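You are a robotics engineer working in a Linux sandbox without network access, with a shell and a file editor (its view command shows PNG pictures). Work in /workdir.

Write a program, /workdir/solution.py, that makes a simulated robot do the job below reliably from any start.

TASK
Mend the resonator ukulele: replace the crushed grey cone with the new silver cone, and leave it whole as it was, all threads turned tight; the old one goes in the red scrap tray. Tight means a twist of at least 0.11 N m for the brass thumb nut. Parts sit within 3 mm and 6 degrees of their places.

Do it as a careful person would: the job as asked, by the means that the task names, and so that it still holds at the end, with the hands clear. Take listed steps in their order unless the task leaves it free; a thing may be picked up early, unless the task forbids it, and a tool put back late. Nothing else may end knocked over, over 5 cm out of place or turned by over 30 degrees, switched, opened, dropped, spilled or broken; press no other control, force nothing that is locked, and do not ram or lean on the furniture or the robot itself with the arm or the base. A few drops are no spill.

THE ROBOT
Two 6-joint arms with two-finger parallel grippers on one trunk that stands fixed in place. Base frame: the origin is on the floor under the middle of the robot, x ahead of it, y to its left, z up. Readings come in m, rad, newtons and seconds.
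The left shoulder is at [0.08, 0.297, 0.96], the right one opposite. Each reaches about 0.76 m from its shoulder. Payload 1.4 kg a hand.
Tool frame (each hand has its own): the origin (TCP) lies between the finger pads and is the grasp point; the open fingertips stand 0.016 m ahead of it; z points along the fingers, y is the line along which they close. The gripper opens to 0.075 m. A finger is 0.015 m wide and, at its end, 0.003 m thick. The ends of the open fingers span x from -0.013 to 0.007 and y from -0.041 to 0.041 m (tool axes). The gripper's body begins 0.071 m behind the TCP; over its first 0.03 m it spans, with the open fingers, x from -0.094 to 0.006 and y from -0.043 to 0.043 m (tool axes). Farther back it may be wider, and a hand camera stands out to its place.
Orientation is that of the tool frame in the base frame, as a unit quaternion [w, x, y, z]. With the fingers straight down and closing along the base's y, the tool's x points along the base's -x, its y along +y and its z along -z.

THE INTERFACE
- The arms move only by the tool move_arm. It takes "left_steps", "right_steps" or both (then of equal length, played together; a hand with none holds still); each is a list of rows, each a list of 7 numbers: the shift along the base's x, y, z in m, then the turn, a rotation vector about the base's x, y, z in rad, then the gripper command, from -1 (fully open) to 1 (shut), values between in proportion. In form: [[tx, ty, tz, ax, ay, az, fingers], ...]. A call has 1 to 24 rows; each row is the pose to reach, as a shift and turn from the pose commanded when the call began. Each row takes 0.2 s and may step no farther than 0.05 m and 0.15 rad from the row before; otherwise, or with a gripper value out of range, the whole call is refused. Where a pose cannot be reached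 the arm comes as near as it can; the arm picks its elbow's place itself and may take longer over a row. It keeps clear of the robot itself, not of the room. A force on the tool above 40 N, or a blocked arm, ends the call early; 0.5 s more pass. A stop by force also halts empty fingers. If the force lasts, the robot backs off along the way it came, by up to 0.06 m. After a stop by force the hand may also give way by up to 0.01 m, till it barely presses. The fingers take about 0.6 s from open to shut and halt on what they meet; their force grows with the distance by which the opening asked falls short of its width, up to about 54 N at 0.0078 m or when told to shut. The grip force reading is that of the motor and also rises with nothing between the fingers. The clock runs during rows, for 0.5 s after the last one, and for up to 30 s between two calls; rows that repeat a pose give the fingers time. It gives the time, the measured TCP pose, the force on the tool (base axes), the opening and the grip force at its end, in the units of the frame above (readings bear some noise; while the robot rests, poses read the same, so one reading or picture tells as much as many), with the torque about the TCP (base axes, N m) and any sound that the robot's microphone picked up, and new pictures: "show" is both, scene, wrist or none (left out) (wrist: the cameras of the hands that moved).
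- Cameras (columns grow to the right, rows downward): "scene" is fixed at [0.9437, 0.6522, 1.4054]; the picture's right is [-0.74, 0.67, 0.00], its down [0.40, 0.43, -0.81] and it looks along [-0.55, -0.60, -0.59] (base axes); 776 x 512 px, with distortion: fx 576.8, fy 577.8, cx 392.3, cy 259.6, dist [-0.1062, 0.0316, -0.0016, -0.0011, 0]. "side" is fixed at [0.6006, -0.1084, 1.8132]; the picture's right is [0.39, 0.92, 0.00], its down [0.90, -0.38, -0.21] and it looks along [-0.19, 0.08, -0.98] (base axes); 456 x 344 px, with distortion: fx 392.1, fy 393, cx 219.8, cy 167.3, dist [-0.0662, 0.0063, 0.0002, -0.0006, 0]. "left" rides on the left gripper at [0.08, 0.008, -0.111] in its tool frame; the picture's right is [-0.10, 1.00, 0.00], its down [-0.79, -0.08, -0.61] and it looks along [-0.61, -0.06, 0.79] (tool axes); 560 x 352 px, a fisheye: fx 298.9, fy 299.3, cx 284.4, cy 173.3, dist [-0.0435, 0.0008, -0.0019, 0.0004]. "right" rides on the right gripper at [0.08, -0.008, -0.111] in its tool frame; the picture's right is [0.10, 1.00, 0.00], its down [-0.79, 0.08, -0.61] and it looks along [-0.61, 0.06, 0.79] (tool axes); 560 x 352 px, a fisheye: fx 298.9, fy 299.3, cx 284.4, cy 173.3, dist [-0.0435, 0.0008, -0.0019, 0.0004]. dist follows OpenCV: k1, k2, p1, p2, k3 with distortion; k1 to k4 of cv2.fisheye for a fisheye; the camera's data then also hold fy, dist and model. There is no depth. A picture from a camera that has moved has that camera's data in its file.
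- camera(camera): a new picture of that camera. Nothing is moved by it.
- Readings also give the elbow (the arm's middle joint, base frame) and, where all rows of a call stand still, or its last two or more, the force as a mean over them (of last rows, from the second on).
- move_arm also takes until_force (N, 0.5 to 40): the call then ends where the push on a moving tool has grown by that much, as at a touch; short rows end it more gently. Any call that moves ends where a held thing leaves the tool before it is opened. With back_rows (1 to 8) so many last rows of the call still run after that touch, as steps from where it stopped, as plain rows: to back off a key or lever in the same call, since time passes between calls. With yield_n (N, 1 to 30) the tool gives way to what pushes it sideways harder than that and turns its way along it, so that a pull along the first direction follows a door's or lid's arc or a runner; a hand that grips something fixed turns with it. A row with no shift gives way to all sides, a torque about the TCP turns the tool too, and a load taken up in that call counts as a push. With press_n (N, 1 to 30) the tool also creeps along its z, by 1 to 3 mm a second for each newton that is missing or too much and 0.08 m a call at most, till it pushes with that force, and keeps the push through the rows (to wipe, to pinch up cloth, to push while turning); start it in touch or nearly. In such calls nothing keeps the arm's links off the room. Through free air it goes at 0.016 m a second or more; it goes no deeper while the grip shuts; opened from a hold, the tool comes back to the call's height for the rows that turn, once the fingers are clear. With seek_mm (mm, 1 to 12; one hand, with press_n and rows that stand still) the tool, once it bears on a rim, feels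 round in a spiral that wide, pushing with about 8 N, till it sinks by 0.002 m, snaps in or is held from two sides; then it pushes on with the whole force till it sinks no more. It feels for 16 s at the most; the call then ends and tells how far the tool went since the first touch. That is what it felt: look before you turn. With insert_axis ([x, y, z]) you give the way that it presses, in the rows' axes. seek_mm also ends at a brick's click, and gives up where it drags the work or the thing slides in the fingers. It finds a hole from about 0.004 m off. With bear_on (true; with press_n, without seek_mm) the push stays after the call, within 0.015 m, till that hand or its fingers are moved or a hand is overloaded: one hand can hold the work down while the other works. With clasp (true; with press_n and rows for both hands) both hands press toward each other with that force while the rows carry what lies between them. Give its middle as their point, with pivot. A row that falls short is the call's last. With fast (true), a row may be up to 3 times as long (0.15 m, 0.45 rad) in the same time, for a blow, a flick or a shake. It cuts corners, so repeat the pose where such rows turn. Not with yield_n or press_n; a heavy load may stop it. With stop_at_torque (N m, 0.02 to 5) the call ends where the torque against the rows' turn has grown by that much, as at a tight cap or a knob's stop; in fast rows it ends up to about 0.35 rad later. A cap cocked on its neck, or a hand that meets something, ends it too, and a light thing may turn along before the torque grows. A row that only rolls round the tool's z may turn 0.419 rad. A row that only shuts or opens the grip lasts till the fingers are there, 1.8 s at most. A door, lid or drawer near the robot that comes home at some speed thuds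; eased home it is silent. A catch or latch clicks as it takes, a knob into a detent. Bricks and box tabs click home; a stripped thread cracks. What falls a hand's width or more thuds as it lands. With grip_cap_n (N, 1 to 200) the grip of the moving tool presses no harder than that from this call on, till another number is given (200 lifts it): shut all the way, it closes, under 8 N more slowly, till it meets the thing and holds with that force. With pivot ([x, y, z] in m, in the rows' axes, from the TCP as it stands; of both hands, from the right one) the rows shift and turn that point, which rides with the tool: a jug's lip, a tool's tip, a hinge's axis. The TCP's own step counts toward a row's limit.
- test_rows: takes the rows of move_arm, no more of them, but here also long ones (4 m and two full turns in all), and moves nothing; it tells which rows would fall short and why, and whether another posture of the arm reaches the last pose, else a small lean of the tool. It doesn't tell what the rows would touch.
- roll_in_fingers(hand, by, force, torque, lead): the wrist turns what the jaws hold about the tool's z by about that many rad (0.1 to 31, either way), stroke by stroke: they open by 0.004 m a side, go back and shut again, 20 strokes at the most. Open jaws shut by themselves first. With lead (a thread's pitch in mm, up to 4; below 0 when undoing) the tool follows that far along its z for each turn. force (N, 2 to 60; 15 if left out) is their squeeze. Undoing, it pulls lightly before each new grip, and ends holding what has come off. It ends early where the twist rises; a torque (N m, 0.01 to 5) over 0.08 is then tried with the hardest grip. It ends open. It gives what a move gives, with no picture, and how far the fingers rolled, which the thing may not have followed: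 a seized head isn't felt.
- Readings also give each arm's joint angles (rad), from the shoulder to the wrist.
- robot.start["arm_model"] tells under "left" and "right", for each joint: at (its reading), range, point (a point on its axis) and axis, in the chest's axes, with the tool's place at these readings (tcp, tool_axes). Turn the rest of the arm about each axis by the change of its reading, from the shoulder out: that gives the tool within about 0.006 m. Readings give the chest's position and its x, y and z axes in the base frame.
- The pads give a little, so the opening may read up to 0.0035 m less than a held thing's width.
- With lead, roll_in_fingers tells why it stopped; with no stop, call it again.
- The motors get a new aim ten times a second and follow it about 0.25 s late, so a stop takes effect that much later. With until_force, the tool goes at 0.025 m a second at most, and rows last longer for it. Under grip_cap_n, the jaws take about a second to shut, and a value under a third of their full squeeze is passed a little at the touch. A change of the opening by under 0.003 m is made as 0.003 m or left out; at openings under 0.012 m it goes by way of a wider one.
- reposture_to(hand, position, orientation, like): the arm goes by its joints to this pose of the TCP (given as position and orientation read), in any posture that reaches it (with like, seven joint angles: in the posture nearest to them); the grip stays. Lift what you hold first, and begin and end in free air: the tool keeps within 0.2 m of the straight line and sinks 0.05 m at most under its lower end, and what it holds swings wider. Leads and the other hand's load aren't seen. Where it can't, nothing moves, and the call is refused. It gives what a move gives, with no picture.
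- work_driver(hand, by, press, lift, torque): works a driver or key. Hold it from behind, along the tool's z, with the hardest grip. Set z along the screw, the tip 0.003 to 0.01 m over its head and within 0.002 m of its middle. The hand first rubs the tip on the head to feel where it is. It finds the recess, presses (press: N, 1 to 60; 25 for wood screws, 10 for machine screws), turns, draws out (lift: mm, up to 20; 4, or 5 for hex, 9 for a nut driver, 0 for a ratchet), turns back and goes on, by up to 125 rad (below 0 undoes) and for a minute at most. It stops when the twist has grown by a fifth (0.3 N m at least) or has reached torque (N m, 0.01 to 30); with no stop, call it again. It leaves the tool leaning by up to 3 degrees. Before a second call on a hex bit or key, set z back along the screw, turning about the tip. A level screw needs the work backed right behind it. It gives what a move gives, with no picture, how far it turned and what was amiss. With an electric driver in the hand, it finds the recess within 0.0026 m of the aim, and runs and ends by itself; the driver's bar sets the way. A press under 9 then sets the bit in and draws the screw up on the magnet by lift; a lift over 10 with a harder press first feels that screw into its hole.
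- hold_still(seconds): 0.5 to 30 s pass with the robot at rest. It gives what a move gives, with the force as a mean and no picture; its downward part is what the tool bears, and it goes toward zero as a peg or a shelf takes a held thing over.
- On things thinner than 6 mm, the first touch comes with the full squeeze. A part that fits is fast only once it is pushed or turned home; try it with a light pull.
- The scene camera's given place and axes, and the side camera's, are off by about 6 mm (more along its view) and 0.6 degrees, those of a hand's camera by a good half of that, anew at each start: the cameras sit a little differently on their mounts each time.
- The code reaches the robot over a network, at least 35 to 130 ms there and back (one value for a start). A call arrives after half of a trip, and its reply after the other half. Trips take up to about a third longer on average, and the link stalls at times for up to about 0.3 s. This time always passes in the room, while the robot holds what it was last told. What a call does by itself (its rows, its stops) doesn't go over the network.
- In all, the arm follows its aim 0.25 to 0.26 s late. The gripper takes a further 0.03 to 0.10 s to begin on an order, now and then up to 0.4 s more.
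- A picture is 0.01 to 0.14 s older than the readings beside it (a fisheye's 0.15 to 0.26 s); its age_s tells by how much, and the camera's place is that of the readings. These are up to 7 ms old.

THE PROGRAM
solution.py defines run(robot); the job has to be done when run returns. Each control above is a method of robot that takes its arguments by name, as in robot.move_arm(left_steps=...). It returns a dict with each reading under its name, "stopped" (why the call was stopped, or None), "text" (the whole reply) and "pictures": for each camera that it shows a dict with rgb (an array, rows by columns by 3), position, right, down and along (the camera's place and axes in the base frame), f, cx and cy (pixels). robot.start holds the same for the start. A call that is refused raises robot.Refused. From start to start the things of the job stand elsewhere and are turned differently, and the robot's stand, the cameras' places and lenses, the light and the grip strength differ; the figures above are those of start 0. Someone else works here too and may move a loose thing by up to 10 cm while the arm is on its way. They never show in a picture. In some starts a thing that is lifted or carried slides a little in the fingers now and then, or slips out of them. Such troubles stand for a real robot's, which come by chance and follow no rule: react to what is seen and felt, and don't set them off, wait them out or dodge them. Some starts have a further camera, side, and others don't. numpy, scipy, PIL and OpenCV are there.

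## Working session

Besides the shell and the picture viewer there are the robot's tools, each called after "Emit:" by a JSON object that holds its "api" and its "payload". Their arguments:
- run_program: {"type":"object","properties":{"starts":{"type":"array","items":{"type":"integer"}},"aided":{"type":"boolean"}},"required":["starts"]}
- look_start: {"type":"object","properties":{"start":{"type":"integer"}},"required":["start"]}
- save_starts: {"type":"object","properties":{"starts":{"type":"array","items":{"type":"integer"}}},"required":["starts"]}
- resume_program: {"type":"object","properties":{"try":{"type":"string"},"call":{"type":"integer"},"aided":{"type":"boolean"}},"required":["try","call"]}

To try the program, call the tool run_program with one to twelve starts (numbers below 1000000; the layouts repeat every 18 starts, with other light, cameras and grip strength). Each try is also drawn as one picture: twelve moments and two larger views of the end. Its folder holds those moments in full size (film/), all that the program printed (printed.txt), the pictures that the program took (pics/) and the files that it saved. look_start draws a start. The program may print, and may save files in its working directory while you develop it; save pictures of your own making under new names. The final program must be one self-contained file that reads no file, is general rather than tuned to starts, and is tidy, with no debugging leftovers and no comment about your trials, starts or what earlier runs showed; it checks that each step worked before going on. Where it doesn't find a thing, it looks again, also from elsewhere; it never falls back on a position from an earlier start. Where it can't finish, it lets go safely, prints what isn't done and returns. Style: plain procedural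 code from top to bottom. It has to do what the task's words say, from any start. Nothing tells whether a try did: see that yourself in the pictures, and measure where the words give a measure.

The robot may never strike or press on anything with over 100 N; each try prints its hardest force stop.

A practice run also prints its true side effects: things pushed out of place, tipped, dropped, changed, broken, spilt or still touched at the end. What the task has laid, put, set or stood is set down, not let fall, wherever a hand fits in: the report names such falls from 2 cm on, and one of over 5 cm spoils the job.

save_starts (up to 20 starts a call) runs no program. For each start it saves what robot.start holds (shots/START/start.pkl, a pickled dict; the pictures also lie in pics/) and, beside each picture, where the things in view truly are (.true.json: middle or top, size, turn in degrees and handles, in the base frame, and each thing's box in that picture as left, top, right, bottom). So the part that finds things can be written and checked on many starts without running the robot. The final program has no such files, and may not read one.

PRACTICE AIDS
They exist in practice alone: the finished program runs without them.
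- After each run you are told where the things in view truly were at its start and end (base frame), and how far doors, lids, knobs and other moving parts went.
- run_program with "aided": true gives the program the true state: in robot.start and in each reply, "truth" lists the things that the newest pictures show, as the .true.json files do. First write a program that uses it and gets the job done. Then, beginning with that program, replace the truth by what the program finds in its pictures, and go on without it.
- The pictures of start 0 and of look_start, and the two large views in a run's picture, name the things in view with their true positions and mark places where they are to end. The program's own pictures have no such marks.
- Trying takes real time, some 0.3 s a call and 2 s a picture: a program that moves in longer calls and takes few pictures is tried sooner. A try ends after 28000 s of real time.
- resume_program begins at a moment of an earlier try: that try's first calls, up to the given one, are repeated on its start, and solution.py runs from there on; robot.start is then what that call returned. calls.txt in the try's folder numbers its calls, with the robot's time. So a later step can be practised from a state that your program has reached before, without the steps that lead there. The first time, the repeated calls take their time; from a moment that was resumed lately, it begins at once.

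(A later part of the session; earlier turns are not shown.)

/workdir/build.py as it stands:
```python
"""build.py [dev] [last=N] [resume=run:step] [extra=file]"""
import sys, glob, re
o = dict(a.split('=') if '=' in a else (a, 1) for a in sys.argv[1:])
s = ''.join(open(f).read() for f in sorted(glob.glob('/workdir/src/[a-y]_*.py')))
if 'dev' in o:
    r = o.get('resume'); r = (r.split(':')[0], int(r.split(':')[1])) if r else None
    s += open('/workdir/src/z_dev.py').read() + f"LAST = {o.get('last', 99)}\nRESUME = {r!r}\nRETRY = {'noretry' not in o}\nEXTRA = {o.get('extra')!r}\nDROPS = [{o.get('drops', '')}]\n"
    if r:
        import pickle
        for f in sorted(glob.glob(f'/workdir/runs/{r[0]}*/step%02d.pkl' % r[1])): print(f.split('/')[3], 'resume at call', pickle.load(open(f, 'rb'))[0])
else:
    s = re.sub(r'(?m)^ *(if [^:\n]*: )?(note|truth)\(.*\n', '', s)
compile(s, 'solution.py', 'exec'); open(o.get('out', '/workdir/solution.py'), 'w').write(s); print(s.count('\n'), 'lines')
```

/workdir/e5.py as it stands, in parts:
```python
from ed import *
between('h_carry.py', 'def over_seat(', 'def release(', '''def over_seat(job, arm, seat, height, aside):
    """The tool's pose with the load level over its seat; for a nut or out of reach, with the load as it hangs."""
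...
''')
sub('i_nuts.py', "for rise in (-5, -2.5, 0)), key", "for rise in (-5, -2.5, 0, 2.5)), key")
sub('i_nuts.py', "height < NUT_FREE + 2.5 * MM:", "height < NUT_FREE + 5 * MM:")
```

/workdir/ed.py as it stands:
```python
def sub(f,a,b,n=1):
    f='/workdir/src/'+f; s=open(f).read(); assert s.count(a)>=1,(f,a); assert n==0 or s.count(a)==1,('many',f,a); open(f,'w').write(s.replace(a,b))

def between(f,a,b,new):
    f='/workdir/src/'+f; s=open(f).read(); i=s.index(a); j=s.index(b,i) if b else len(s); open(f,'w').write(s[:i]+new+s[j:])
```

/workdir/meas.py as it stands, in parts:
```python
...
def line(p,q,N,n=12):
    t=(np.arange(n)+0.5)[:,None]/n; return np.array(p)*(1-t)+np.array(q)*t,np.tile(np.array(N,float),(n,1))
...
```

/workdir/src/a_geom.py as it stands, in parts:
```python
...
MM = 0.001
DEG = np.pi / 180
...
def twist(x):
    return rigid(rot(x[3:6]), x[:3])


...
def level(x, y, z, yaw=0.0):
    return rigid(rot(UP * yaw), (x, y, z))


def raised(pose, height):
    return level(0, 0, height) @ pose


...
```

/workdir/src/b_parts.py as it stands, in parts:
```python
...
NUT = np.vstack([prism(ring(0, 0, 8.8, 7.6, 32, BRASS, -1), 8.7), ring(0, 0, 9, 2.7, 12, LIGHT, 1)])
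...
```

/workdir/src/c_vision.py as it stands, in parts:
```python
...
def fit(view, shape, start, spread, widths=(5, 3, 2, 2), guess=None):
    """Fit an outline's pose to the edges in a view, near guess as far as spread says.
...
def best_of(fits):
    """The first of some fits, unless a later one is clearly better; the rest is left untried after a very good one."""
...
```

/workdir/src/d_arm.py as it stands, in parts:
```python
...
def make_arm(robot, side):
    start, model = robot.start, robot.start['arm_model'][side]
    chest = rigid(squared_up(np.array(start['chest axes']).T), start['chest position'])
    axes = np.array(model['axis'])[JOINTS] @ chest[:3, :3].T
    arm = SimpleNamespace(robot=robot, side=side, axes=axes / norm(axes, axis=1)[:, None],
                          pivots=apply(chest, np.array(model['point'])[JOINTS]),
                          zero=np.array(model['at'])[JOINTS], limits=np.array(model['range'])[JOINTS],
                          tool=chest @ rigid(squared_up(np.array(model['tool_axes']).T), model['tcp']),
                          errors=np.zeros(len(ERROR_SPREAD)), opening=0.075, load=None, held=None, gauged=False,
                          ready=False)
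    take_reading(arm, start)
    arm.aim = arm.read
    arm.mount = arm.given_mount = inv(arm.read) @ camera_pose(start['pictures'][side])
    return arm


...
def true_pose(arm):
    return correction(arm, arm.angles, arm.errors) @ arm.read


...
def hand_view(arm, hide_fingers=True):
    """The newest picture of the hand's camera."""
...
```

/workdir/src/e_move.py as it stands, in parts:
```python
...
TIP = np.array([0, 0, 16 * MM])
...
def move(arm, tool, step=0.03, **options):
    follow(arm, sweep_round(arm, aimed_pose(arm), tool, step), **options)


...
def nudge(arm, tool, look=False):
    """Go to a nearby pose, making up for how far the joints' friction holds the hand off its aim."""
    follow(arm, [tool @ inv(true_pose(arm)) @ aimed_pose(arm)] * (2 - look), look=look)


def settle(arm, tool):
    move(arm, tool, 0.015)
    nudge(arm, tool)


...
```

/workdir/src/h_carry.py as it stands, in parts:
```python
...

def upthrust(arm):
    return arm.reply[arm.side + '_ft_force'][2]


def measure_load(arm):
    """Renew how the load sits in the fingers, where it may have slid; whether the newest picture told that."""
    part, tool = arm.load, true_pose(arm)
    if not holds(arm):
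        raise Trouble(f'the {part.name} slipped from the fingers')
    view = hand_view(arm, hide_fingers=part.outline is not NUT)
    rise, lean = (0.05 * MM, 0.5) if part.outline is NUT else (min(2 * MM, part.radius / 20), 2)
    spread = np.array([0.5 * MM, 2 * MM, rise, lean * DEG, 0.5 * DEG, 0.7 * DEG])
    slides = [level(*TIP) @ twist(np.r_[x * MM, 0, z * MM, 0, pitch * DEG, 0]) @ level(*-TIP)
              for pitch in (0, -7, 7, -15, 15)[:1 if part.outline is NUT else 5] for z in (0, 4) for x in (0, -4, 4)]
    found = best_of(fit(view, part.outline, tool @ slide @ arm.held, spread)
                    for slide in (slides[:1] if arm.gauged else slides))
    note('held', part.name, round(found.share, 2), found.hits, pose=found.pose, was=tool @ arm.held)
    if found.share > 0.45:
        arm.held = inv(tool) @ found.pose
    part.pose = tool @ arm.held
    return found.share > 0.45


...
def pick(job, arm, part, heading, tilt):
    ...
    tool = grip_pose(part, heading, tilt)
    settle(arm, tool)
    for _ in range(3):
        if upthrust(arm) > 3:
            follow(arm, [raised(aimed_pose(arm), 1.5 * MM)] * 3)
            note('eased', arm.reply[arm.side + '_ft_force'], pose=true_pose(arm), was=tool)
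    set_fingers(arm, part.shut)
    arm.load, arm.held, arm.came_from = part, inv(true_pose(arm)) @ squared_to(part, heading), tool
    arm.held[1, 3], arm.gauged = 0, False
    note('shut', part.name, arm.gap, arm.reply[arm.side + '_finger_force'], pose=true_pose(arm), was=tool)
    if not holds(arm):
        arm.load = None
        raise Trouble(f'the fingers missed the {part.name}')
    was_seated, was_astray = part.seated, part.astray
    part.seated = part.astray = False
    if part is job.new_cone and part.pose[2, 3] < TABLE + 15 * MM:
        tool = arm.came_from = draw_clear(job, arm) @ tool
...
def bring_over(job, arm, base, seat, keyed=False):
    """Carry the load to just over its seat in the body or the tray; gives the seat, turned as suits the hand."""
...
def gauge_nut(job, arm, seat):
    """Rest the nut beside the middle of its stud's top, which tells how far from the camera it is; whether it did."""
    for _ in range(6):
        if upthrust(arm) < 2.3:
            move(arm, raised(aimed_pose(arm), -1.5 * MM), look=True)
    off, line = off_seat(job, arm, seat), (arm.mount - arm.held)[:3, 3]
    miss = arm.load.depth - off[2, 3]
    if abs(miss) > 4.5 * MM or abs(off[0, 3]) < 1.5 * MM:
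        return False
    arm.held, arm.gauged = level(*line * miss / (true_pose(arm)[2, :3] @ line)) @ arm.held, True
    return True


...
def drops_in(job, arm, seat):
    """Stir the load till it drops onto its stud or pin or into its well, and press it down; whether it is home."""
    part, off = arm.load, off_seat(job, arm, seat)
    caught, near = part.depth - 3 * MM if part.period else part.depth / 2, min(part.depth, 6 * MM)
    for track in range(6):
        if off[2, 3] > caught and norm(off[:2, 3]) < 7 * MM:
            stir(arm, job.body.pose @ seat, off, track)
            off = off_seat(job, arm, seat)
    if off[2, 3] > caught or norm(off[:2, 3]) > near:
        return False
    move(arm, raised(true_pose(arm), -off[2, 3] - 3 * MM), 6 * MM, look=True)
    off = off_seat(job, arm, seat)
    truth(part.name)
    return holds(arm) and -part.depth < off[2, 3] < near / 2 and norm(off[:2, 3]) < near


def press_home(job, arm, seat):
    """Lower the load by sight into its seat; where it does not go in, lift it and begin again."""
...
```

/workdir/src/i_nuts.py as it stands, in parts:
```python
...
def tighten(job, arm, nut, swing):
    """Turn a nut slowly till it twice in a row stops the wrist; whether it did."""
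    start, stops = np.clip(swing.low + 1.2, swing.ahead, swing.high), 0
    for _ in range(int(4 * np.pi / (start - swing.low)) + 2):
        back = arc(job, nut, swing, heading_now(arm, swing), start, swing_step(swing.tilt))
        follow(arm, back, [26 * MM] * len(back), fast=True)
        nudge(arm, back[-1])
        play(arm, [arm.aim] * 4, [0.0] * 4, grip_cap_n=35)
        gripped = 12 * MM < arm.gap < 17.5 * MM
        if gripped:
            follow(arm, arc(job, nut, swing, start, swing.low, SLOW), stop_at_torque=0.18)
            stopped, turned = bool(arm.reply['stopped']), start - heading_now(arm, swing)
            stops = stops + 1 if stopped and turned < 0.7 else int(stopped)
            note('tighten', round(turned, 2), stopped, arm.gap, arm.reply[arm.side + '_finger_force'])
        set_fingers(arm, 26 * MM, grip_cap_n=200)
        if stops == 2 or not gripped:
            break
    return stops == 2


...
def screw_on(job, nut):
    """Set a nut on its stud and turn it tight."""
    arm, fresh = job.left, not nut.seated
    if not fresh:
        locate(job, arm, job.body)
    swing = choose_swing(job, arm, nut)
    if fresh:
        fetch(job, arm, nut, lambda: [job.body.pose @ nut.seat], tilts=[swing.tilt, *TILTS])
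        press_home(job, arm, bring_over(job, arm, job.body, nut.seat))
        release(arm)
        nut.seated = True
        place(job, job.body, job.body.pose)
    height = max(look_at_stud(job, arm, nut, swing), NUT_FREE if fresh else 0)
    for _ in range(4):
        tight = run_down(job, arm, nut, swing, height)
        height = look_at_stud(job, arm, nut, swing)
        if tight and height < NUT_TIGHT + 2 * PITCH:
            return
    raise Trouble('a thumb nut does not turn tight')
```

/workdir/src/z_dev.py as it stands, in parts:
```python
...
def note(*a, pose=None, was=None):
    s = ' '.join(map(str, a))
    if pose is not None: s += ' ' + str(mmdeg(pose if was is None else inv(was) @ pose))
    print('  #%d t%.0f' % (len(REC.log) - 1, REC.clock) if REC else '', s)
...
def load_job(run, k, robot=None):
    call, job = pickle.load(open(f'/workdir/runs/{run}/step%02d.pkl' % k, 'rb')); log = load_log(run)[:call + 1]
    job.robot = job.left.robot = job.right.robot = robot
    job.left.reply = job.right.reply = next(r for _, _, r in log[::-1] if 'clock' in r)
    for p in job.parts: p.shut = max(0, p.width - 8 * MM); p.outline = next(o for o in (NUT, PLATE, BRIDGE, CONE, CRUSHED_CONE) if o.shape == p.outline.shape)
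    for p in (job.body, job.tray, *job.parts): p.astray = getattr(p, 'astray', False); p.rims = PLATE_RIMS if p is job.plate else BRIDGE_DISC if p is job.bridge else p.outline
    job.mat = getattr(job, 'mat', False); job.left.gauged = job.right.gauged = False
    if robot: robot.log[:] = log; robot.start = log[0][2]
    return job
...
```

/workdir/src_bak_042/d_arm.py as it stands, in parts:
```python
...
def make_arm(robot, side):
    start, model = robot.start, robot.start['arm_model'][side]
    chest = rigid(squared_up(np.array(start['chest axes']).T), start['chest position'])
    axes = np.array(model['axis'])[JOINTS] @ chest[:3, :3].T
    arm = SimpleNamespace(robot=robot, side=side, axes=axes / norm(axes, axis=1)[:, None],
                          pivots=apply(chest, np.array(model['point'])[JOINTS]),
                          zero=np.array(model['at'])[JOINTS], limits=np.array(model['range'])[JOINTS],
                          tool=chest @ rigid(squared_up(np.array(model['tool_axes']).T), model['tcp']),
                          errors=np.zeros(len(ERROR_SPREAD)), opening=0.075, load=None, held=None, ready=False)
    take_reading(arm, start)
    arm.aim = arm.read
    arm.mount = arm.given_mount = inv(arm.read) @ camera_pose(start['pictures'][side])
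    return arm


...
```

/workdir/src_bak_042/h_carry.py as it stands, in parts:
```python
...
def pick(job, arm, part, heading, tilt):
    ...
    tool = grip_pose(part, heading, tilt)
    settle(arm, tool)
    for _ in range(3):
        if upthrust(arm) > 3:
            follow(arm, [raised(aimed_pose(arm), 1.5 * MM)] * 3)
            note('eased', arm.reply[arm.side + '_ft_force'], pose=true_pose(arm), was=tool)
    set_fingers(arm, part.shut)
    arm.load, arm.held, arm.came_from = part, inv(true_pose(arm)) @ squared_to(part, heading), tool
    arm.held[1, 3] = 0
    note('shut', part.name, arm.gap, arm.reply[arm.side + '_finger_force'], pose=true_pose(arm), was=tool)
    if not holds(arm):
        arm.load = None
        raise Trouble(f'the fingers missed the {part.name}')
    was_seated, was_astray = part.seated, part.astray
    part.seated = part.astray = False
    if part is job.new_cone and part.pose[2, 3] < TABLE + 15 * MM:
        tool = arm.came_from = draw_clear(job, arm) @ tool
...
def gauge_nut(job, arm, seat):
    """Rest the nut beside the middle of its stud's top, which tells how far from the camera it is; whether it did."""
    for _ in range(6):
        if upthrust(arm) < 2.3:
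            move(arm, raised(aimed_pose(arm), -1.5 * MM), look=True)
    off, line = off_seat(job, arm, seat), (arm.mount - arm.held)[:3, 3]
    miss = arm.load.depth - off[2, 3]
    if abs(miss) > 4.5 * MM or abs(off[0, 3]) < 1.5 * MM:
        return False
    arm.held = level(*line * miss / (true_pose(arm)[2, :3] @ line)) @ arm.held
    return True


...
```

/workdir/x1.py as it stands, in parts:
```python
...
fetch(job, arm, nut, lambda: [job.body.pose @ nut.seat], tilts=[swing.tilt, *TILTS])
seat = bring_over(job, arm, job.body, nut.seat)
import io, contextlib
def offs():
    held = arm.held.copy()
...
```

```bash
cd /workdir && python3 - <<'E'
from ed import *
sub('i_nuts.py','grip_cap_n=35','grip_cap_n=45')
sub('d_arm.py','''opening=0.075, load=None, held=None, gauged=False,
                          ready=False)''','opening=0.075, load=None, held=None, ready=False)')
sub('h_carry.py','arm.held[1, 3], arm.gauged = 0, False','arm.held[1, 3] = 0')
sub('h_carry.py','arm.held, arm.gauged = level(*line * miss / (true_pose(arm)[2, :3] @ line)) @ arm.held, True','arm.held = level(*line * miss / (true_pose(arm)[2, :3] @ line)) @ arm.held')
sub('z_dev.py','; job.left.gauged = job.right.gauged = False','')
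between('h_carry.py','    view = hand_view(arm, hide_fingers=part.outline is not NUT)','    note(\'held\'','''    view = hand_view(arm, hide_fingers=part.outline is not NUT)
    if part.outline is NUT:  # too small for a picture to tell how far off it is, so its height is kept
        rise, lean, guesses = 0.05 * MM, 0.5, [arm.held @ level(0, y * MM, 0) for y in (0, -4, 4)]
    else:
        rise, lean = min(2 * MM, part.radius / 20), 2
        guesses = [level(*TIP) @ twist(np.r_[x * MM, 0, z * MM, 0, pitch * DEG, 0]) @ level(*-TIP) @ arm.held
                   for pitch in (0, -7, 7, -15, 15) for z in (0, 4) for x in (0, -4, 4)]
    spread = np.array([0.5 * MM, 2 * MM, rise, lean * DEG, 0.5 * DEG, 0.7 * DEG])
    found = best_of(fit(view, part.outline, tool @ guess, spread) for guess in guesses)
''')
sub('h_carry.py','''def upthrust(arm):
    return arm.reply[arm.side + '_ft_force'][2]


''','')
sub('e_move.py','''def settle(arm, tool):
    move(arm, tool, 0.015)
    nudge(arm, tool)
''','''def upthrust(arm):
    return arm.reply[arm.side + '_ft_force'][2]


def settle(arm, tool):
    """Go down to a pose, or as far as the fingertips get without pressing on what they meet."""
    move(arm, tool, 0.015)
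    if upthrust(arm) > 3:
        tool = raised(tool, true_pose(arm)[2, 3] - tool[2, 3] + 1.5 * MM)
    nudge(arm, tool)
''')
E
sed -n 1,35p src/h_carry.py; W=170 ./nt 044_start86 10 10 | grep "OFF\|held" | awk '!s[$1 $3]++' | head -60
```

```text
# ---------------------------------------------------------------- taking and putting

def holds(arm):
    return arm.load is not None and arm.gap > arm.load.shut + 1.2 * MM


def measure_load(arm):
    """Renew how the load sits in the fingers, where it may have slid; whether the newest picture told that."""
    part, tool = arm.load, true_pose(arm)
    if not holds(arm):
        raise Trouble(f'the {part.name} slipped from the fingers')
    view = hand_view(arm, hide_fingers=part.outline is not NUT)
    if part.outline is NUT:  # too small for a picture to tell how far off it is, so its height is kept
        rise, lean, guesses = 0.05 * MM, 0.5, [arm.held @ level(0, y * MM, 0) for y in (0, -4, 4)]
    else:
        rise, lean = min(2 * MM, part.radius / 20), 2
        guesses = [level(*TIP) @ twist(np.r_[x * MM, 0, z * MM, 0, pitch * DEG, 0]) @ level(*-TIP) @ arm.held
                   for pitch in (0, -7, 7, -15, 15) for z in (0, 4) for x in (0, -4, 4)]
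    spread = np.array([0.5 * MM, 2 * MM, rise, lean * DEG, 0.5 * DEG, 0.7 * DEG])
    found = best_of(fit(view, part.outline, tool @ guess, spread) for guess in guesses)
    note('held', part.name, round(found.share, 2), found.hits, pose=found.pose, was=tool @ arm.held)
    if found.share > 0.45:
        arm.held = inv(tool) @ found.pose
    part.pose = tool @ arm.held
    return found.share > 0.45


def hover(job, arm, part, heading, tilt):
    """Bring the open fingers a little over a part and see afresh where it is."""
    arm.opening = part.width + 12 * MM
    tool = level(*part.pose[:3, 2] * 25 * MM) @ grip_pose(part, heading, tilt)
    near = norm((aimed_pose(arm) - tool)[:2, 3]) < 12 * MM
    (move if near else travel)(arm, tool, look=True)
  #273 t670 held thumb nut 0.98 43 [-0.1 -0.6  0.  -0.2  0.1  0. ]
  #274 t673 held thumb nut 0.86 38 [ 0.   0.2 -0.   0.1  0.   0. ]
  #276 t675 held thumb nut 0.95 42 [ 0.1 -0.1 -0.   0.   0.  -0. ]
  #276 t675 OFF [-0.2, -0.1, 0.0] [ 0.4 -1.3 17.   0.1  0.3  0.2]
  #277 t676 held thumb nut 0.93 41 [-0.   0.1 -0.   0.1  0.  -0. ]
  #277 t676 OFF [1.2, -0.2, 1.0] [1.4 0.4 8.7 0.2 0.3 0.2]
  #278 t678 held thumb nut 0.98 43 [ 0.1 -0.  -0.   0.1 -0.1  0. ]
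  #278 t678 OFF [0.4, -0.1, 0.0] [3.4 0.5 7.5 0.4 0.2 0.4]
  #279 t679 held thumb nut 1.0 44 [-0.   0.  -0.   0.1 -0.1 -0. ]
  #279 t679 OFF [0.1, 0.5, 0.2] [3.3 0.1 5.7 0.4 0.1 0.4]
  #280 t680 held thumb nut 1.0 44 [ 0.   0.1 -0.   0.1 -0.1 -0. ]
  #280 t680 OFF [-0.5, -0.9, 7.0] [3.4 0.5 2.8 0.5 0.  0.3]
  #281 t685 held thumb nut 0.93 41 [ 0.   0.  -0.   0.1 -0.1 -0. ]
  #281 t685 OFF [-1.6, -0.2, 4.2] [ 3.3  0.3  3.1  0.5 -0.5  0.1]
  #282 t691 held thumb nut 0.91 40 [-0.1  0.  -0.   0.1  0.  -0. ]
  #282 t691 OFF [0.7, 1.0, 5.0] [ 1.1 -0.   2.9  0.8 -0.5  0. ]
  #283 t696 held thumb nut 0.91 40 [-0.  -0.1 -0.   0.1  0.1 -0. ]
  #283 t696 OFF [-1.4, 1.0, 2.1] [ 0.9 -0.3  2.9  0.8 -0.5  0. ]
  #284 t701 held thumb nut 0.89 39 [-0.1  0.1 -0.   0.1  0.1 -0. ]
  #284 t701 OFF [1.5, -1.0, 5.5] [-1.6 -2.   2.9  0.4 -0.1  0.1]
  #285 t707 held thumb nut 0.93 41 [ 0.  -0.  -0.   0.1  0.  -0. ]
  #285 t707 OFF [1.7, -0.1, 3.4] [ 0.1 -1.   2.9  0.6  0.   0.1]
  #286 t712 held thumb nut 0.91 40 [-0.   0.  -0.   0.1  0.  -0. ]
  #286 t712 OFF [0.4, 0.5, -0.4] [-0.5  0.8  1.7  1.   0.1 -0. ]
  #287 t715 held thumb nut 0.93 41 [ 0.  -0.1 -0.   0.1  0.  -0. ]
  #287 t715 OFF [-0.4, -0.6, -0.5] [-0.4  1.9 11.8  1.5  0.2 -0. ]
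  #288 t716 held thumb nut 0.93 41 [ 0.  -0.1 -0.   0.   0.   0. ]
  #288 t716 OFF [-1.9, 0.3, -0.3] [ 1.7 -1.8 14.7  1.   0.2  0.1]
  #289 t717 held thumb nut 0.95 42 [ 0.   0.1 -0.   0.1 -0.   0. ]
  #289 t717 OFF [0.5, -0.1, 0.0] [3.2 0.8 7.4 1.4 0.1 0.1]
  #290 t718 held thumb nut 0.89 39 [-0.  -0.  -0.   0.1 -0.   0. ]
  #290 t718 OFF [-1.8, -1.1, -0.4] [3.6 1.2 4.7 1.6 0.1 0.1]
  #291 t720 held thumb nut 0.95 42 [ 0.   0.  -0.   0.  -0.1  0. ]
  #291 t720 OFF [-0.2, -0.6, 6.7] [ 3.7  0.6  3.   1.6 -0.   0.1]
  #292 t725 held thumb nut 0.89 39 [-0.   0.  -0.   0.1 -0.   0. ]
  #292 t725 OFF [-1.6, -0.5, 2.7] [ 2.1 -1.1  3.   1.6 -0.4  0. ]
  #293 t730 held thumb nut 0.93 41 [-0.  -0.  -0.   0.   0.1  0. ]
  #293 t730 OFF [1.2, 0.2, 6.6] [ 1.9 -1.2  2.9  1.4 -0.4  0.1]
  #294 t736 held thumb nut 0.95 42 [-0.   0.1 -0.   0.1  0.1  0. ]
  #294 t736 OFF [-1.8, -0.1, 1.1] [ 0.8 -1.1  2.9  1.3 -0.3  0.1]
  #295 t741 held thumb nut 0.95 42 [-0.  -0.  -0.   0.1  0.  -0. ]
  #295 t741 OFF [1.6, 0.4, 3.2] [ 0.5 -1.1  3.   1.4 -0.4  0.2]
  #296 t747 held thumb nut 0.91 40 [-0.  -0.1 -0.   0.   0.1 -0. ]
  #296 t747 OFF [-0.9, -0.2, 0.3] [-2.1 -0.1  3.   1.4  0.3  0.2]
  #297 t752 held thumb nut 0.93 41 [ 0.1  0.1 -0.   0.1  0.   0. ]
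  #297 t752 OFF [-1.3, -0.1, 3.0] [-1.8  0.1  2.9  1.5  0.7  0.2]
  #298 t754 held thumb nut 0.93 41 [-0.  -0.1 -0.   0.1  0.  -0. ]
  #298 t754 OFF [0.8, -0.6, -1.1] [-1.8  0.8 12.3  1.8  0.9  0.2]
  #299 t755 held thumb nut 0.95 42 [ 0. -0. -0.  0.  0. -0.]
  #299 t755 OFF [1.2, -0.4, -0.7] [ 1.3  0.9 12.2  1.8  0.8  0.3]
  #300 t757 held thumb nut 0.95 42 [ 0.1  0.  -0.   0.   0.  -0. ]
  #300 t757 OFF [-0.9, 0.0, 0.4] [2.  0.2 9.2 1.7 0.8 0.3]
  #301 t758 held thumb nut 1.0 44 [ 0.1  0.  -0.   0.  -0.1  0. ]
  #301 t758 OFF [-1.3, -0.2, 0.2] [ 3.2 -0.4  5.   1.9  0.7  0.3]
  #302 t759 held thumb nut 0.98 43 [ 0.   0.1 -0.   0.  -0.1  0. ]
  #302 t759 OFF [0.4, -1.5, 8.5] [ 3.7 -0.6  2.8  1.7  0.6  0.3]
  #303 t765 held thumb nut 0.91 40 [-0.1  0.1  0.   0.  -0.  -0. ]
  #303 t765 OFF [1.6, 0.1, 4.3] [ 3.8 -0.6  3.   1.5  0.3  0.1]
  #304 t771 held thumb nut 0.95 42 [-0.1 -0.1 -0.   0.   0.  -0. ]
  #304 t771 OFF [1.0, -0.8, 4.1] [ 0.8 -1.   3.   1.6  0.5  0.2]
```

```bash
cd /workdir && cat > t60.py <<'E'
from dv import *
import re,glob
tot=[]
for d in sorted(glob.glob('runs/04[34]_start*')):
    log=pickle.load(open(d+'/log.pkl','rb')); t=open(d+'/notes.txt').read(); line=[]
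    for k in (10,11,12):
        a,b=(pickle.load(open(d+'/step%02d.pkl'%j,'rb'))[0] for j in (k,k+1))
        st=[c for c in range(a,b) if len(log[c][1].get('left_steps',[]))==23 and 'fast' not in log[c][1] and log[c][1].get('show') and log[c][2]['left_finger_gap']<0.02]
        tot.append(len(st)); line.append(len(st))
        if len(st)>3:
            fin=min([x for x in log[b][2].get('truth',[]) if 'thumb' in x['name']],key=lambda x:norm(np.array(x['centre'])-log[st[-1]][2]['left_position']))['centre']
            for c in st:
                o=re.findall(r'#%d t\d+ OFF \[.*?\] \[(.*?)\]'%c,t); p=np.array(log[c][2]['left_position'])
                tr=min([x for x in log[c][2].get('truth',[]) if 'thumb' in x['name']],key=lambda x:norm(np.array(x['centre'])-p))
                print('    ',c,'F before %.1f after %.1f'%(log[c-1][2]['left_ft_force'][2],log[c][2]['left_ft_force'][2]),o[-1].split()[:3],np.round((np.array(tr['centre'])-fin)*1e3),np.round((p-log[st[-1]][2]['left_position'])*1e3,1), 'dz cmd %.1f'%(log[c][1]['left_steps'][-1][2]*1e3))
    print(d[5:],line)
print(np.bincount(tot))
E
python3 t60.py
```

```text
043_start54 [2, 3, 2]
     373 F before 4.2 after 3.0 ['2.6', '0.5', '3.'] [0. 2. 8.] [0.3 4.2 2.5] dz cmd 0.7
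     374 F before 3.0 after 5.4 ['2.4', '-1.6', '3.1'] [2. 2. 8.] [2.2 2.8 2.6] dz cmd 0.2
     375 F before 5.4 after 3.0 ['1.9', '-1.7', '3.1'] [2. 1. 8.] [2.  1.9 2.5] dz cmd 1.2
     376 F before 3.0 after -0.6 ['0.1', '0.8', '-0.2'] [0. 0. 5.] [0. 0. 0.] dz cmd 0.2
043_start55 [3, 4, 3]
043_start57 [1, 3, 2]
043_start58 [3, 3, 1]
     299 F before 6.3 after 1.8 ['4.2', '-0.9', '3.2'] [2. 3. 8.] [3.3 4.5 2.1] dz cmd 1.5
     300 F before 1.8 after 3.8 ['1.7', '-0.6', '3.1'] [1. 1. 8.] [2.6 1.7 2. ] dz cmd -0.3
     301 F before 3.8 after 4.2 ['1.', '-0.5', '3.'] [1. 0. 8.] [2.4 1.5 2. ] dz cmd 0.5
     302 F before 4.2 after 2.3 ['-0.3', '0.1', '3.2'] [ 0. -1.  8.] [1.4 0.1 2.2] dz cmd 0.7
     303 F before 2.3 after -0.8 ['-0.1', '1.8', '0.5'] [-1. -1.  5.] [0. 0. 0.] dz cmd -0.1
043_start61 [5, 3, 2]
     339 F before 9.3 after 3.8 ['1.9', '-1.9', '3.1'] [2. 1. 8.] [4.1 2.6 2.1] dz cmd 2.7
     340 F before 3.8 after 5.2 ['1.6', '-1.', '3.1'] [2. 1. 8.] [2.7 1.7 1.9] dz cmd 0.5
     341 F before 5.2 after -0.2 ['-0.6', '1.1', '2.2'] [-1.  0.  7.] [0.2 0.4 1.8] dz cmd 1.1
     342 F before -0.2 after 0.7 ['-0.6', '1.', '0.4'] [-1.  0.  5.] [0. 0. 0.] dz cmd -1.0
043_start63 [2, 4, 3]
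     313 F before 8.0 after 4.9 ['3.6', '-1.5', '3.'] [3. 2. 8.] [3.7 2.  0.9] dz cmd 2.3
     314 F before 4.9 after 4.9 ['1.5', '-1.5', '3.'] [2. 0. 8.] [2.4 0.1 1. ] dz cmd 1.0
     315 F before 4.9 after 1.0 ['0.3', '1.3', '2.1'] [-1.  0.  7.] [-0.3  0.4  0.9] dz cmd 1.0
     316 F before 1.0 after 3.2 ['0.3', '-1.', '2.9'] [ 1. -1.  8.] [ 1.5 -0.5  1.1] dz cmd -1.0
     317 F before 3.2 after 0.0 ['0.3', '1.2', '0.9'] [-1.  0.  6.] [0. 0. 0.] dz cmd 0.3
     369 F before 12.8 after 2.8 ['2.1', '-1.2', '3.1'] [3. 0. 8.] [2.7 1.3 2.6] dz cmd 4.0
     370 F before 2.8 after 2.4 ['0.', '-1.1', '3.'] [ 1. -1.  8.] [ 0.8 -0.4  2.7] dz cmd 0.1
     371 F before 2.4 after -0.6 ['0.6', '0.7', '2.2'] [0. 0. 7.] [-0.1  0.9  2.1] dz cmd -0.1
     372 F before -0.6 after -0.3 ['-0.1', '0.4', '0.3'] [0. 0. 5.] [0. 0. 0.] dz cmd -1.0
043_start64 [1, 5, 4]
     287 F before 10.1 after -0.3 ['1.8', '-1.', '3.4'] [3. 1. 8.] [3.  2.  2.7] dz cmd 3.1
     288 F before -0.3 after 6.8 ['1.7', '-0.8', '3.'] [2. 1. 8.] [2.3 1.7 2.2] dz cmd -1.4
     289 F before 6.8 after -0.3 ['0.3', '1.5', '2.4'] [0. 0. 7.] [0.4 0.8 1.9] dz cmd 1.8
     290 F before -0.3 after 0.5 ['0.', '1.', '2.4'] [ 0. -1.  7.] [0.5 0.3 1.6] dz cmd -0.9
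     291 F before 0.5 after -0.5 ['-0.1', '1.3', '0.6'] [-1. -1.  5.] [0. 0. 0.] dz cmd -0.9
     401 F before 12.7 after 5.5 ['2.3', '-1.8', '3.2'] [4. 1. 8.] [ 4.  -0.9  0.9] dz cmd 3.9
     402 F before 5.5 after 4.1 ['2.1', '-1.7', '3.2'] [4. 0. 8.] [ 3.7 -0.9  1.4] dz cmd 1.2
     403 F before 4.1 after 2.9 ['-1.', '-0.2', '3.2'] [ 1. -1.  8.] [ 1.1 -2.1  1.4] dz cmd 0.6
     404 F before 2.9 after 1.2 ['-1.', '-0.6', '3.2'] [ 1. -1.  8.] [ 1.3 -2.3  1.3] dz cmd 0.1
     405 F before 1.2 after 6.3 ['-0.5', '-0.2', '3.1'] [ 1. -1.  8.] [ 1.6 -1.2  1.4] dz cmd -1.2
     406 F before 6.3 after 0.9 ['-0.4', '2.', '1.2'] [-1.  1.  6.] [0. 0. 0.] dz cmd 1.5
043_start66 [5, 2, 6]
     391 F before 7.9 after -0.1 ['1.3', '-1.9', '3.6'] [4. 0. 8.] [ 3.4 -0.3  3. ] dz cmd 2.1
     392 F before -0.1 after 5.6 ['1.7', '-1.4', '3.2'] [3. 1. 8.] [3.2 0.1 2.5] dz cmd -1.6
     393 F before 5.6 after -0.2 ['0.2', '0.3', '3.2'] [1. 0. 8.] [ 0.9 -0.7  2.6] dz cmd 1.3
     394 F before -0.2 after 2.5 ['0.', '1.5', '-0.2'] [0. 1. 5.] [0. 0. 0.] dz cmd -1.2
     456 F before 7.5 after 4.5 ['3.4', '-2.', '3.'] [4. 1. 8.] [5.1 1.9 2.7] dz cmd 2.0
     457 F before 4.5 after 3.2 ['1.9', '0.', '3.'] [2. 2. 8.] [2.3 1.6 2.5] dz cmd 0.8
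     458 F before 3.2 after -0.5 ['1.1', '0.6', '3.1'] [1. 1. 8.] [1.2 0.6 2.9] dz cmd 0.2
     459 F before -0.5 after 1.9 ['-0.4', '1.3', '-0.1'] [-1.  0.  5.] [0. 0. 0.] dz cmd -1.1
043_start67 [3, 4, 4]
     306 F before 8.6 after 4.3 ['3.5', '1.4', '3.1'] [1. 4. 8.] [-0.5  3.9  1.5] dz cmd 2.4
     307 F before 4.3 after 5.3 ['2.6', '0.8', '3.'] [1. 3. 8.] [-0.2  3.2  1.7] dz cmd 0.7
     308 F before 5.3 after -0.4 ['-1.', '0.4', '2.'] [ 0. -1.  7.] [-0.2  0.   1.1] dz cmd 1.1
     309 F before -0.4 after 0.4 ['-0.5', '0.4', '0.8'] [ 1. -1.  5.] [0. 0. 0.] dz cmd -1.0
043_start69 [4, 2, 1]
     304 F before 8.1 after 4.8 ['2.9', '-2.', '3.1'] [2. 2. 8.] [3.5 2.3 1.8] dz cmd 2.2
     305 F before 4.8 after 4.9 ['2.1', '-1.4', '3.'] [1. 2. 8.] [2.5 0.6 2. ] dz cmd 0.9
     306 F before 4.9 after 3.4 ['-0.2', '-0.7', '3.'] [0. 0. 8.] [ 1.5 -0.6  2.5] dz cmd 0.9
     307 F before 3.4 after 0.8 ['-1.2', '0.9', '3.'] [-2. -1.  8.] [ 0.1 -1.1  2.5] dz cmd 0.4
     308 F before 0.8 after -0.6 ['0.4', '1.5', '-0.2'] [-2.  1.  5.] [0. 0. 0.] dz cmd -1.1
     366 F before 4.2 after 0.8 ['2.9', '-1.4', '3.1'] [1. 1. 8.] [3.6 2.4 2.6] dz cmd 0.7
     367 F before 0.8 after 3.7 ['1.8', '-1.', '3.1'] [1. 0. 8.] [2.9 1.2 2.5] dz cmd -1.0
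     368 F before 3.7 after 2.2 ['1.2', '-0.4', '3.2'] [0. 0. 8.] [2.  0.7 2.7] dz cmd 0.5
     369 F before 2.2 after -0.6 ['0.6', '1.7', '-0.1'] [-2.  0.  5.] [0. 0. 0.] dz cmd -0.1
     500 F before 8.0 after 2.3 ['4.6', '-0.1', '3.'] [2. 3. 8.] [3.2 2.8 2.5] dz cmd 2.2
     501 F before 2.3 after 4.8 ['0.9', '-1.', '3.'] [1. 0. 8.] [ 2.2 -0.1  2.4] dz cmd -0.1
     502 F before 4.8 after 2.5 ['0.9', '-1.7', '3.1'] [ 2. -1.  8.] [ 2.9 -0.4  2.8] dz cmd 0.9
     503 F before 2.5 after 0.2 ['0.', '-0.2', '2.8'] [ 0. -1.  8.] [ 1.2 -0.3  2.3] dz cmd 0.0
     504 F before 0.2 after -0.9 ['0.6', '1.', '-0.'] [-1.  0.  5.] [0. 0. 0.] dz cmd -1.0
043_start70 [5, 4, 5]
     329 F before 9.3 after 3.0 ['1.4', '-1.4', '3.1'] [2. 0. 8.] [3.  0.5 2.2] dz cmd 2.7
     330 F before 3.0 after 5.5 ['1.8', '-0.9', '3.'] [2. 1. 8.] [2.6 0.9 2.2] dz cmd 0.2
     331 F before 5.5 after -0.2 ['1.3', '1.7', '2.2'] [-1.  1.  7.] [0.6 1.7 1.8] dz cmd 1.2
     332 F before -0.2 after 0.0 ['1.', '1.2', '1.9'] [0. 0. 7.] [0.8 0.2 1.6] dz cmd -1.1
     333 F before 0.0 after 0.2 ['0.8', '1.8', '0.1'] [-1.  0.  5.] [0. 0. 0.] dz cmd -1.0
     377 F before 8.2 after 1.8 ['0.7', '-2.4', '3.'] [ 3. -1.  8.] [ 3.4 -1.2  1.4] dz cmd 2.3
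     378 F before 1.8 after 5.0 ['2.2', '-1.5', '3.'] [3. 1. 8.] [3.  0.2 1.3] dz cmd -0.2
     379 F before 5.0 after 2.9 ['1.4', '-0.2', '3.1'] [2. 1. 8.] [1.9 0.4 1.8] dz cmd 1.1
     380 F before 2.9 after -0.1 ['0.1', '1.3', '1.6'] [-1.  0.  6.] [-0.1  0.3  0.5] dz cmd 0.2
     381 F before -0.1 after -0.2 ['0.1', '1.1', '1.3'] [0. 0. 6.] [0. 0. 0.] dz cmd -1.0
043_start71 [3, 5, 5]
044_start72 [3, 3, 3]
     279 F before 7.8 after 0.1 ['4.', '-1.5', '3.2'] [3. 5. 8.] [3.6 3.4 1.7] dz cmd 2.1
     280 F before 0.1 after 6.1 ['0.', '-1.5', '3.1'] [3. 1. 8.] [3.6 0.7 1.8] dz cmd -1.2
     281 F before 6.1 after 0.9 ['0.4', '-1.2', '3.1'] [3. 2. 8.] [3.3 1.5 1.8] dz cmd 1.5
     282 F before 0.9 after 6.0 ['1.4', '-0.7', '3.'] [2. 3. 8.] [2.5 2.1 1.6] dz cmd -1.1
     283 F before 6.0 after 0.1 ['-2.1', '1.1', '3.1'] [ 1. -1.  8.] [ 1.1 -0.6  2.1] dz cmd 1.4
     284 F before 0.1 after -0.6 ['-0.3', '0.3', '1.6'] [1. 1. 6.] [1.6 0.3 0.6] dz cmd -1.1
     290 F before 7.6 after 3.5 ['3.2', '-0.4', '3.1'] [2. 4. 8.] [1.9 3.2 1.4] dz cmd 2.0
     291 F before 3.5 after 7.1 ['2.7', '-0.6', '3.'] [2. 4. 8.] [1.9 2.3 1.5] dz cmd 0.4
     292 F before 7.1 after 3.0 ['0.3', '-0.8', '3.1'] [2. 2. 8.] [2.5 0.5 2. ] dz cmd 1.9
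     293 F before 3.0 after 1.1 ['-2.8', '-1.1', '3.2'] [ 3. -1.  8.] [ 3.  -1.7  1.8] dz cmd 0.2
     294 F before 1.1 after 0.5 ['-0.4', '1.', '0.9'] [0. 0. 6.] [0. 0. 0.] dz cmd -1.2
     350 F before 2.8 after 0.5 ['3.2', '-0.4', '3.'] [2. 3. 8.] [2.  2.  2.9] dz cmd 0.1
     351 F before 0.5 after 2.0 ['1.3', '-0.8', '3.'] [2. 1. 8.] [1.9 0.6 2.2] dz cmd -1.0
     352 F before 2.0 after 5.3 ['1.2', '-0.8', '3.'] [2. 0. 8.] [1.8 0.7 2.4] dz cmd -0.2
     353 F before 5.3 after -2.3 ['0.4', '1.5', '-0.3'] [0. 0. 5.] [0. 0. 0.] dz cmd 1.2
     410 F before 3.8 after 2.0 ['0.3', '-0.9', '2.9'] [2. 0. 8.] [2.2 0.1 2.5] dz cmd 0.5
     411 F before 2.0 after 2.4 ['0.6', '-0.8', '2.9'] [2. 0. 8.] [2.3 1.1 2.6] dz cmd -0.2
     412 F before 2.4 after 4.2 ['1.7', '-0.5', '2.9'] [2. 1. 8.] [1.8 0.9 2.5] dz cmd -0.0
     413 F before 4.2 after 0.0 ['-0.4', '-0.8', '3.'] [ 2. -1.  8.] [ 1.4 -0.7  2.6] dz cmd 0.7
     414 F before 0.0 after 2.4 ['0.', '-0.5', '3.'] [2. 0. 8.] [ 1.5 -0.1  2.4] dz cmd -1.0
     415 F before 2.4 after 2.2 ['0.', '-0.5', '2.9'] [1. 0. 8.] [1.5 0.2 2.4] dz cmd -0.0
     421 F before 9.9 after 2.7 ['2.3', '-1.', '3.2'] [3. 1. 8.] [3.1 2.3 2.3] dz cmd 3.0
     422 F before 2.7 after 4.6 ['0.4', '-0.9', '3.1'] [2. 0. 8.] [1.9 0.  2.2] dz cmd 0.1
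     423 F before 4.6 after 0.7 ['-0.9', '0.4', '3.1'] [ 0. -1.  8.] [ 0.8 -0.2  2.7] dz cmd 0.9
     424 F before 0.7 after -0.8 ['0.3', '1.5', '1.6'] [0. 0. 6.] [0.3 1.1 0.9] dz cmd -1.1
     425 F before -0.8 after 0.6 ['-0.1', '1.6', '0.1'] [0. 0. 5.] [0. 0. 0.] dz cmd -1.0
044_start73 [11, 4, 11]
044_start76 [2, 3, 2]
044_start77 [2, 2, 1]
044_start79 [1, 2, 1]
     281 F before 11.4 after 1.2 ['3.3', '-1.4', '3.1'] [3. 3. 8.] [3. 4. 2.] dz cmd 3.5
     282 F before 1.2 after 6.1 ['2.6', '-1.1', '3.1'] [3. 2. 8.] [2.2 1.9 1.8] dz cmd -1.1
     283 F before 6.1 after -0.2 ['-0.7', '0.7', '1.5'] [0. 0. 7.] [-0.1  0.   0.8] dz cmd 1.4
     284 F before -0.2 after 0.0 ['-0.7', '0.6', '0.9'] [ 0. -1.  6.] [0. 0. 0.] dz cmd -1.0
     342 F before 2.9 after 2.6 ['2.8', '-0.1', '3.'] [1. 3. 8.] [1.8 2.8 2.3] dz cmd 0.1
     343 F before 2.6 after 6.4 ['2.5', '-0.4', '3.'] [2. 2. 8.] [2.  2.3 2.5] dz cmd 0.0
     344 F before 6.4 after 1.4 ['1.3', '-0.2', '3.1'] [1. 1. 8.] [1.1 0.8 2.7] dz cmd 1.5
     345 F before 1.4 after 5.8 ['-1.8', '-1.1', '3.1'] [ 1. -2.  8.] [ 1.  -1.9  2.5] dz cmd -1.1
     346 F before 5.8 after 0.3 ['0.1', '1.', '-0.1'] [0. 0. 5.] [0. 0. 0.] dz cmd 1.3
044_start81 [4, 5, 3]
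     403 F before 8.3 after 4.0 ['3.9', '-0.5', '3.1'] [3. 3. 8.] [3.5 2.9 2.6] dz cmd 2.3
     404 F before 4.0 after 3.3 ['1.', '-0.9', '3.1'] [2. 0. 8.] [ 1.8 -0.7  2.5] dz cmd 0.5
     405 F before 3.3 after 4.6 ['0.8', '-0.9', '3.1'] [2. 0. 8.] [ 1.5 -0.8  2.6] dz cmd 0.3
     406 F before 4.6 after 0.9 ['-0.3', '-0.9', '3.1'] [ 1. -1.  8.] [ 1.4 -1.5  2.8] dz cmd 0.8
     407 F before 0.9 after -1.2 ['0.4', '1.4', '-0.2'] [0. 1. 5.] [0. 0. 0.] dz cmd -1.1
     464 F before 10.0 after 2.6 ['3.1', '-0.6', '3.1'] [4. 1. 8.] [3.2 1.1 1.6] dz cmd 3.0
     465 F before 2.6 after 3.3 ['1.4', '-0.6', '3.2'] [3. 0. 8.] [ 1.5 -0.9  1.7] dz cmd 0.0
     466 F before 3.3 after 2.9 ['-1.1', '-0.5', '3.2'] [ 1. -2.  8.] [ 0.2 -1.8  1.8] dz cmd 0.3
     467 F before 2.9 after 2.5 ['1.7', '0.4', '3.2'] [3. 1. 8.] [1.1 0.7 1.8] dz cmd 0.1
     468 F before 2.5 after -0.4 ['-0.9', '1.4', '2.7'] [0. 0. 7.] [-1.  -0.8  1.2] dz cmd 0.0
     469 F before -0.4 after -0.2 ['-0.1', '1.6', '1.2'] [1. 0. 6.] [0. 0. 0.] dz cmd -1.0
044_start82 [3, 5, 6]
     280 F before 5.4 after 6.2 ['3.6', '-0.9', '3.'] [4. 3. 8.] [3.  2.1 1.6] dz cmd 1.2
     281 F before 6.2 after 2.3 ['-1.5', '-1.4', '3.2'] [ 3. -2.  8.] [ 2.7 -2.2  2. ] dz cmd 1.6
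     282 F before 2.3 after 3.7 ['-2.1', '-1.1', '3.1'] [ 3. -3.  8.] [ 2.2 -1.5  2.2] dz cmd -0.0
     283 F before 3.7 after 1.0 ['-0.1', '-0.1', '4.1'] [ 2. -1.  9.] [ 1.7 -0.4  3. ] dz cmd 0.5
     284 F before 1.0 after 0.2 ['-0.3', '2.', '1.1'] [0. 0. 6.] [0. 0. 0.] dz cmd -2.0
     398 F before 8.1 after 0.3 ['2.7', '-1.8', '3.3'] [5. 1. 8.] [5.6 0.2 2. ] dz cmd 2.3
     399 F before 0.3 after 3.9 ['2.1', '-1.6', '3.2'] [4. 1. 8.] [ 4.7 -0.1  1.7] dz cmd -1.2
     400 F before 3.9 after 3.7 ['1.2', '-0.6', '3.2'] [3. 1. 8.] [ 3.6 -0.4  1.7] dz cmd 0.6
     401 F before 3.7 after 3.9 ['-1.5', '0.3', '3.2'] [ 1. -1.  8.] [ 1.6 -1.5  1.6] dz cmd 0.5
     402 F before 3.9 after 1.0 ['-0.6', '2.2', '1.2'] [-1.  1.  6.] [0. 0. 0.] dz cmd 0.6
044_start84 [5, 3, 5]
044_start85 [3, 3, 3]
     281 F before 7.0 after 4.2 ['3.3', '0.3', '3.1'] [1. 3. 8.] [2.2 3.5 2. ] dz cmd 1.8
     282 F before 4.2 after 5.0 ['1.1', '-0.', '2.9'] [1. 1. 8.] [2.4 1.1 2. ] dz cmd 0.7
     283 F before 5.0 after 2.1 ['0.9', '-0.3', '2.9'] [1. 1. 8.] [ 2.3 -0.1  1.9] dz cmd 1.0
     284 F before 2.1 after 5.5 ['-1.6', '-2.', '2.9'] [ 3. -2.  8.] [ 3.8 -0.7  2.1] dz cmd -0.2
     285 F before 5.5 after 3.4 ['0.1', '-1.', '2.9'] [2. 0. 8.] [3.2 0.3 2.2] dz cmd 1.2
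     286 F before 3.4 after -0.4 ['-0.5', '0.8', '1.7'] [ 0. -1.  7.] [1.6 0.2 1.3] dz cmd 0.4
     292 F before 6.7 after 2.7 ['2.1', '-1.1', '3.'] [2. 2. 8.] [3.5 2.4 2.1] dz cmd 1.7
     293 F before 2.7 after 6.6 ['1.9', '-1.2', '2.9'] [2. 1. 8.] [3.2 1.3 1.7] dz cmd 0.1
     294 F before 6.6 after 1.1 ['0.8', '-1.1', '2.9'] [2. 0. 8.] [3.5 0.6 2.1] dz cmd 1.7
     295 F before 1.1 after 3.2 ['0.5', '-1.1', '3.'] [2. 0. 8.] [ 3.  -0.4  2.2] dz cmd -1.0
     296 F before 3.2 after 0.3 ['-2.1', '-0.1', '3.'] [ 1. -2.  8.] [ 1.5 -2.2  2.2] dz cmd 0.3
     297 F before 0.3 after 3.0 ['-1.8', '0.1', '2.9'] [ 1. -2.  8.] [ 1.6 -1.3  1.8] dz cmd -1.0
     303 F before 8.5 after 4.3 ['3.8', '-0.6', '3.'] [2. 3. 8.] [3.1 3.6 2.1] dz cmd 2.4
     304 F before 4.3 after 4.1 ['0.8', '-1.', '3.'] [2. 0. 8.] [3.2 1.2 2. ] dz cmd 0.7
     305 F before 4.1 after -0.1 ['0.8', '-0.7', '3.1'] [2. 0. 8.] [2.9 0.8 2. ] dz cmd 0.7
     306 F before -0.1 after 2.7 ['0.7', '-0.9', '3.'] [2. 0. 8.] [2.8 0.2 1.9] dz cmd -1.1
     307 F before 2.7 after 4.2 ['0.3', '-0.7', '3.'] [2. 0. 8.] [ 2.5 -0.6  1.7] dz cmd 0.1
     308 F before 4.2 after -0.5 ['-0.6', '1.7', '0.3'] [-1. -1.  5.] [0. 0. 0.] dz cmd 0.7
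     365 F before 3.4 after 3.4 ['4.5', '-1.6', '3.'] [3. 3. 8.] [4.1 3.6 2.5] dz cmd 0.4
     366 F before 3.4 after 1.1 ['1.2', '-1.4', '3.'] [2. 0. 8.] [2.7 1.  2.6] dz cmd 0.4
     367 F before 1.1 after 0.9 ['0.8', '-1.3', '3.'] [1. 0. 8.] [2.2 0.2 2.8] dz cmd -1.0
     368 F before 0.9 after 5.4 ['0.3', '-0.7', '3.'] [1. 0. 8.] [ 1.5 -0.2  2. ] dz cmd -1.0
     369 F before 5.4 after -0.3 ['0.6', '1.1', '-0.2'] [-1.  0.  5.] [0. 0. 0.] dz cmd 1.2
     429 F before 7.0 after 3.7 ['2.3', '-0.7', '3.'] [3. 1. 8.] [2.6 1.2 1.3] dz cmd 1.8
     430 F before 3.7 after 4.3 ['-0.6', '-1.1', '2.9'] [ 2. -2.  8.] [ 2.2 -0.9  1.4] dz cmd 0.5
     431 F before 4.3 after 3.8 ['-0.6', '-0.5', '2.9'] [ 1. -1.  8.] [ 1.4 -0.6  1.5] dz cmd 0.7
     432 F before 3.8 after 0.7 ['0.3', '0.4', '2.8'] [1. 0. 8.] [1.5 0.7 1.7] dz cmd 0.5
     433 F before 0.7 after -0.5 ['0.6', '1.6', '1.1'] [0. 0. 6.] [0. 0. 0.] dz cmd -1.0
044_start86 [18, 5, 5]
     338 F before 6.6 after 1.1 ['2.2', '-1.6', '3.'] [3. 2. 8.] [3.1 3.3 2.4] dz cmd 1.7
     339 F before 1.1 after 6.5 ['2.8', '-1.2', '3.1'] [3. 3. 8.] [2.5 2.8 2. ] dz cmd -1.0
     340 F before 6.5 after 0.0 ['-0.5', '0.9', '1.9'] [0. 0. 7.] [0.1 0.4 1.6] dz cmd 1.6
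     341 F before 0.0 after -0.6 ['-0.9', '0.6', '1.9'] [ 0. -1.  7.] [-0.1  0.1  1.5] dz cmd -1.0
     342 F before -0.6 after 0.5 ['-0.7', '0.8', '0.'] [0. 0. 5.] [0. 0. 0.] dz cmd -1.0
     458 F before 8.2 after 2.6 ['3.', '-0.3', '3.'] [3. 4. 8.] [3.4 3.7 1.3] dz cmd 2.3
     459 F before 2.6 after 2.9 ['2.6', '-0.5', '3.1'] [3. 3. 8.] [2.6 2.2 1.5] dz cmd 0.0
     460 F before 2.9 after 4.3 ['1.8', '-0.7', '3.'] [2. 2. 8.] [2.3 1.6 1.5] dz cmd 0.2
     461 F before 4.3 after -1.4 ['-1.1', '0.2', '0.8'] [0. 0. 6.] [0. 0. 0.] dz cmd 0.7
044_start87 [5, 2, 4]
     429 F before 3.1 after 3.5 ['3.3', '-0.4', '3.'] [2. 2. 8.] [2.7 3.7 1. ] dz cmd 0.2
     430 F before 3.5 after 6.1 ['3.', '-0.6', '3.1'] [3. 2. 8.] [2.1 2.5 1.4] dz cmd 0.4
     431 F before 6.1 after 3.3 ['0.5', '-1.7', '3.1'] [ 2. -1.  8.] [1.9 0.  1.2] dz cmd 1.4
     432 F before 3.3 after 4.5 ['-1.3', '-2.1', '3.'] [ 2. -2.  8.] [ 1.8 -0.7  1.3] dz cmd 0.3
     433 F before 4.5 after -0.5 ['-0.4', '0.', '1.3'] [ 0. -1.  6.] [0. 0. 0.] dz cmd 0.8
044_start88 [3, 3, 5]
[ 0  7 13 22 10 15  2  0  0  0  0  2  0  0  0  0  0  0  1]
```

```bash
cd /workdir && python3 - <<'E'
from ed import *
sub('h_carry.py','for track in range(6):','for track in range(9):')
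sub('i_nuts.py','''        press_home(job, arm, bring_over(job, arm, job.body, nut.seat))
''','''        seat = bring_over(job, arm, job.body, nut.seat)
        press_home(job, arm, seat @ level(0, MM, 0))  # a nut seems that much nearer to the camera than it is
''')
E
python3 build.py dev && python3 build.py out=/tmp/final.py && awk 'length>120{print FILENAME": "FNR": "length}' /tmp/final.py
```

```text
1785 lines
1644 lines
/tmp/final.py: 1572: 121
```

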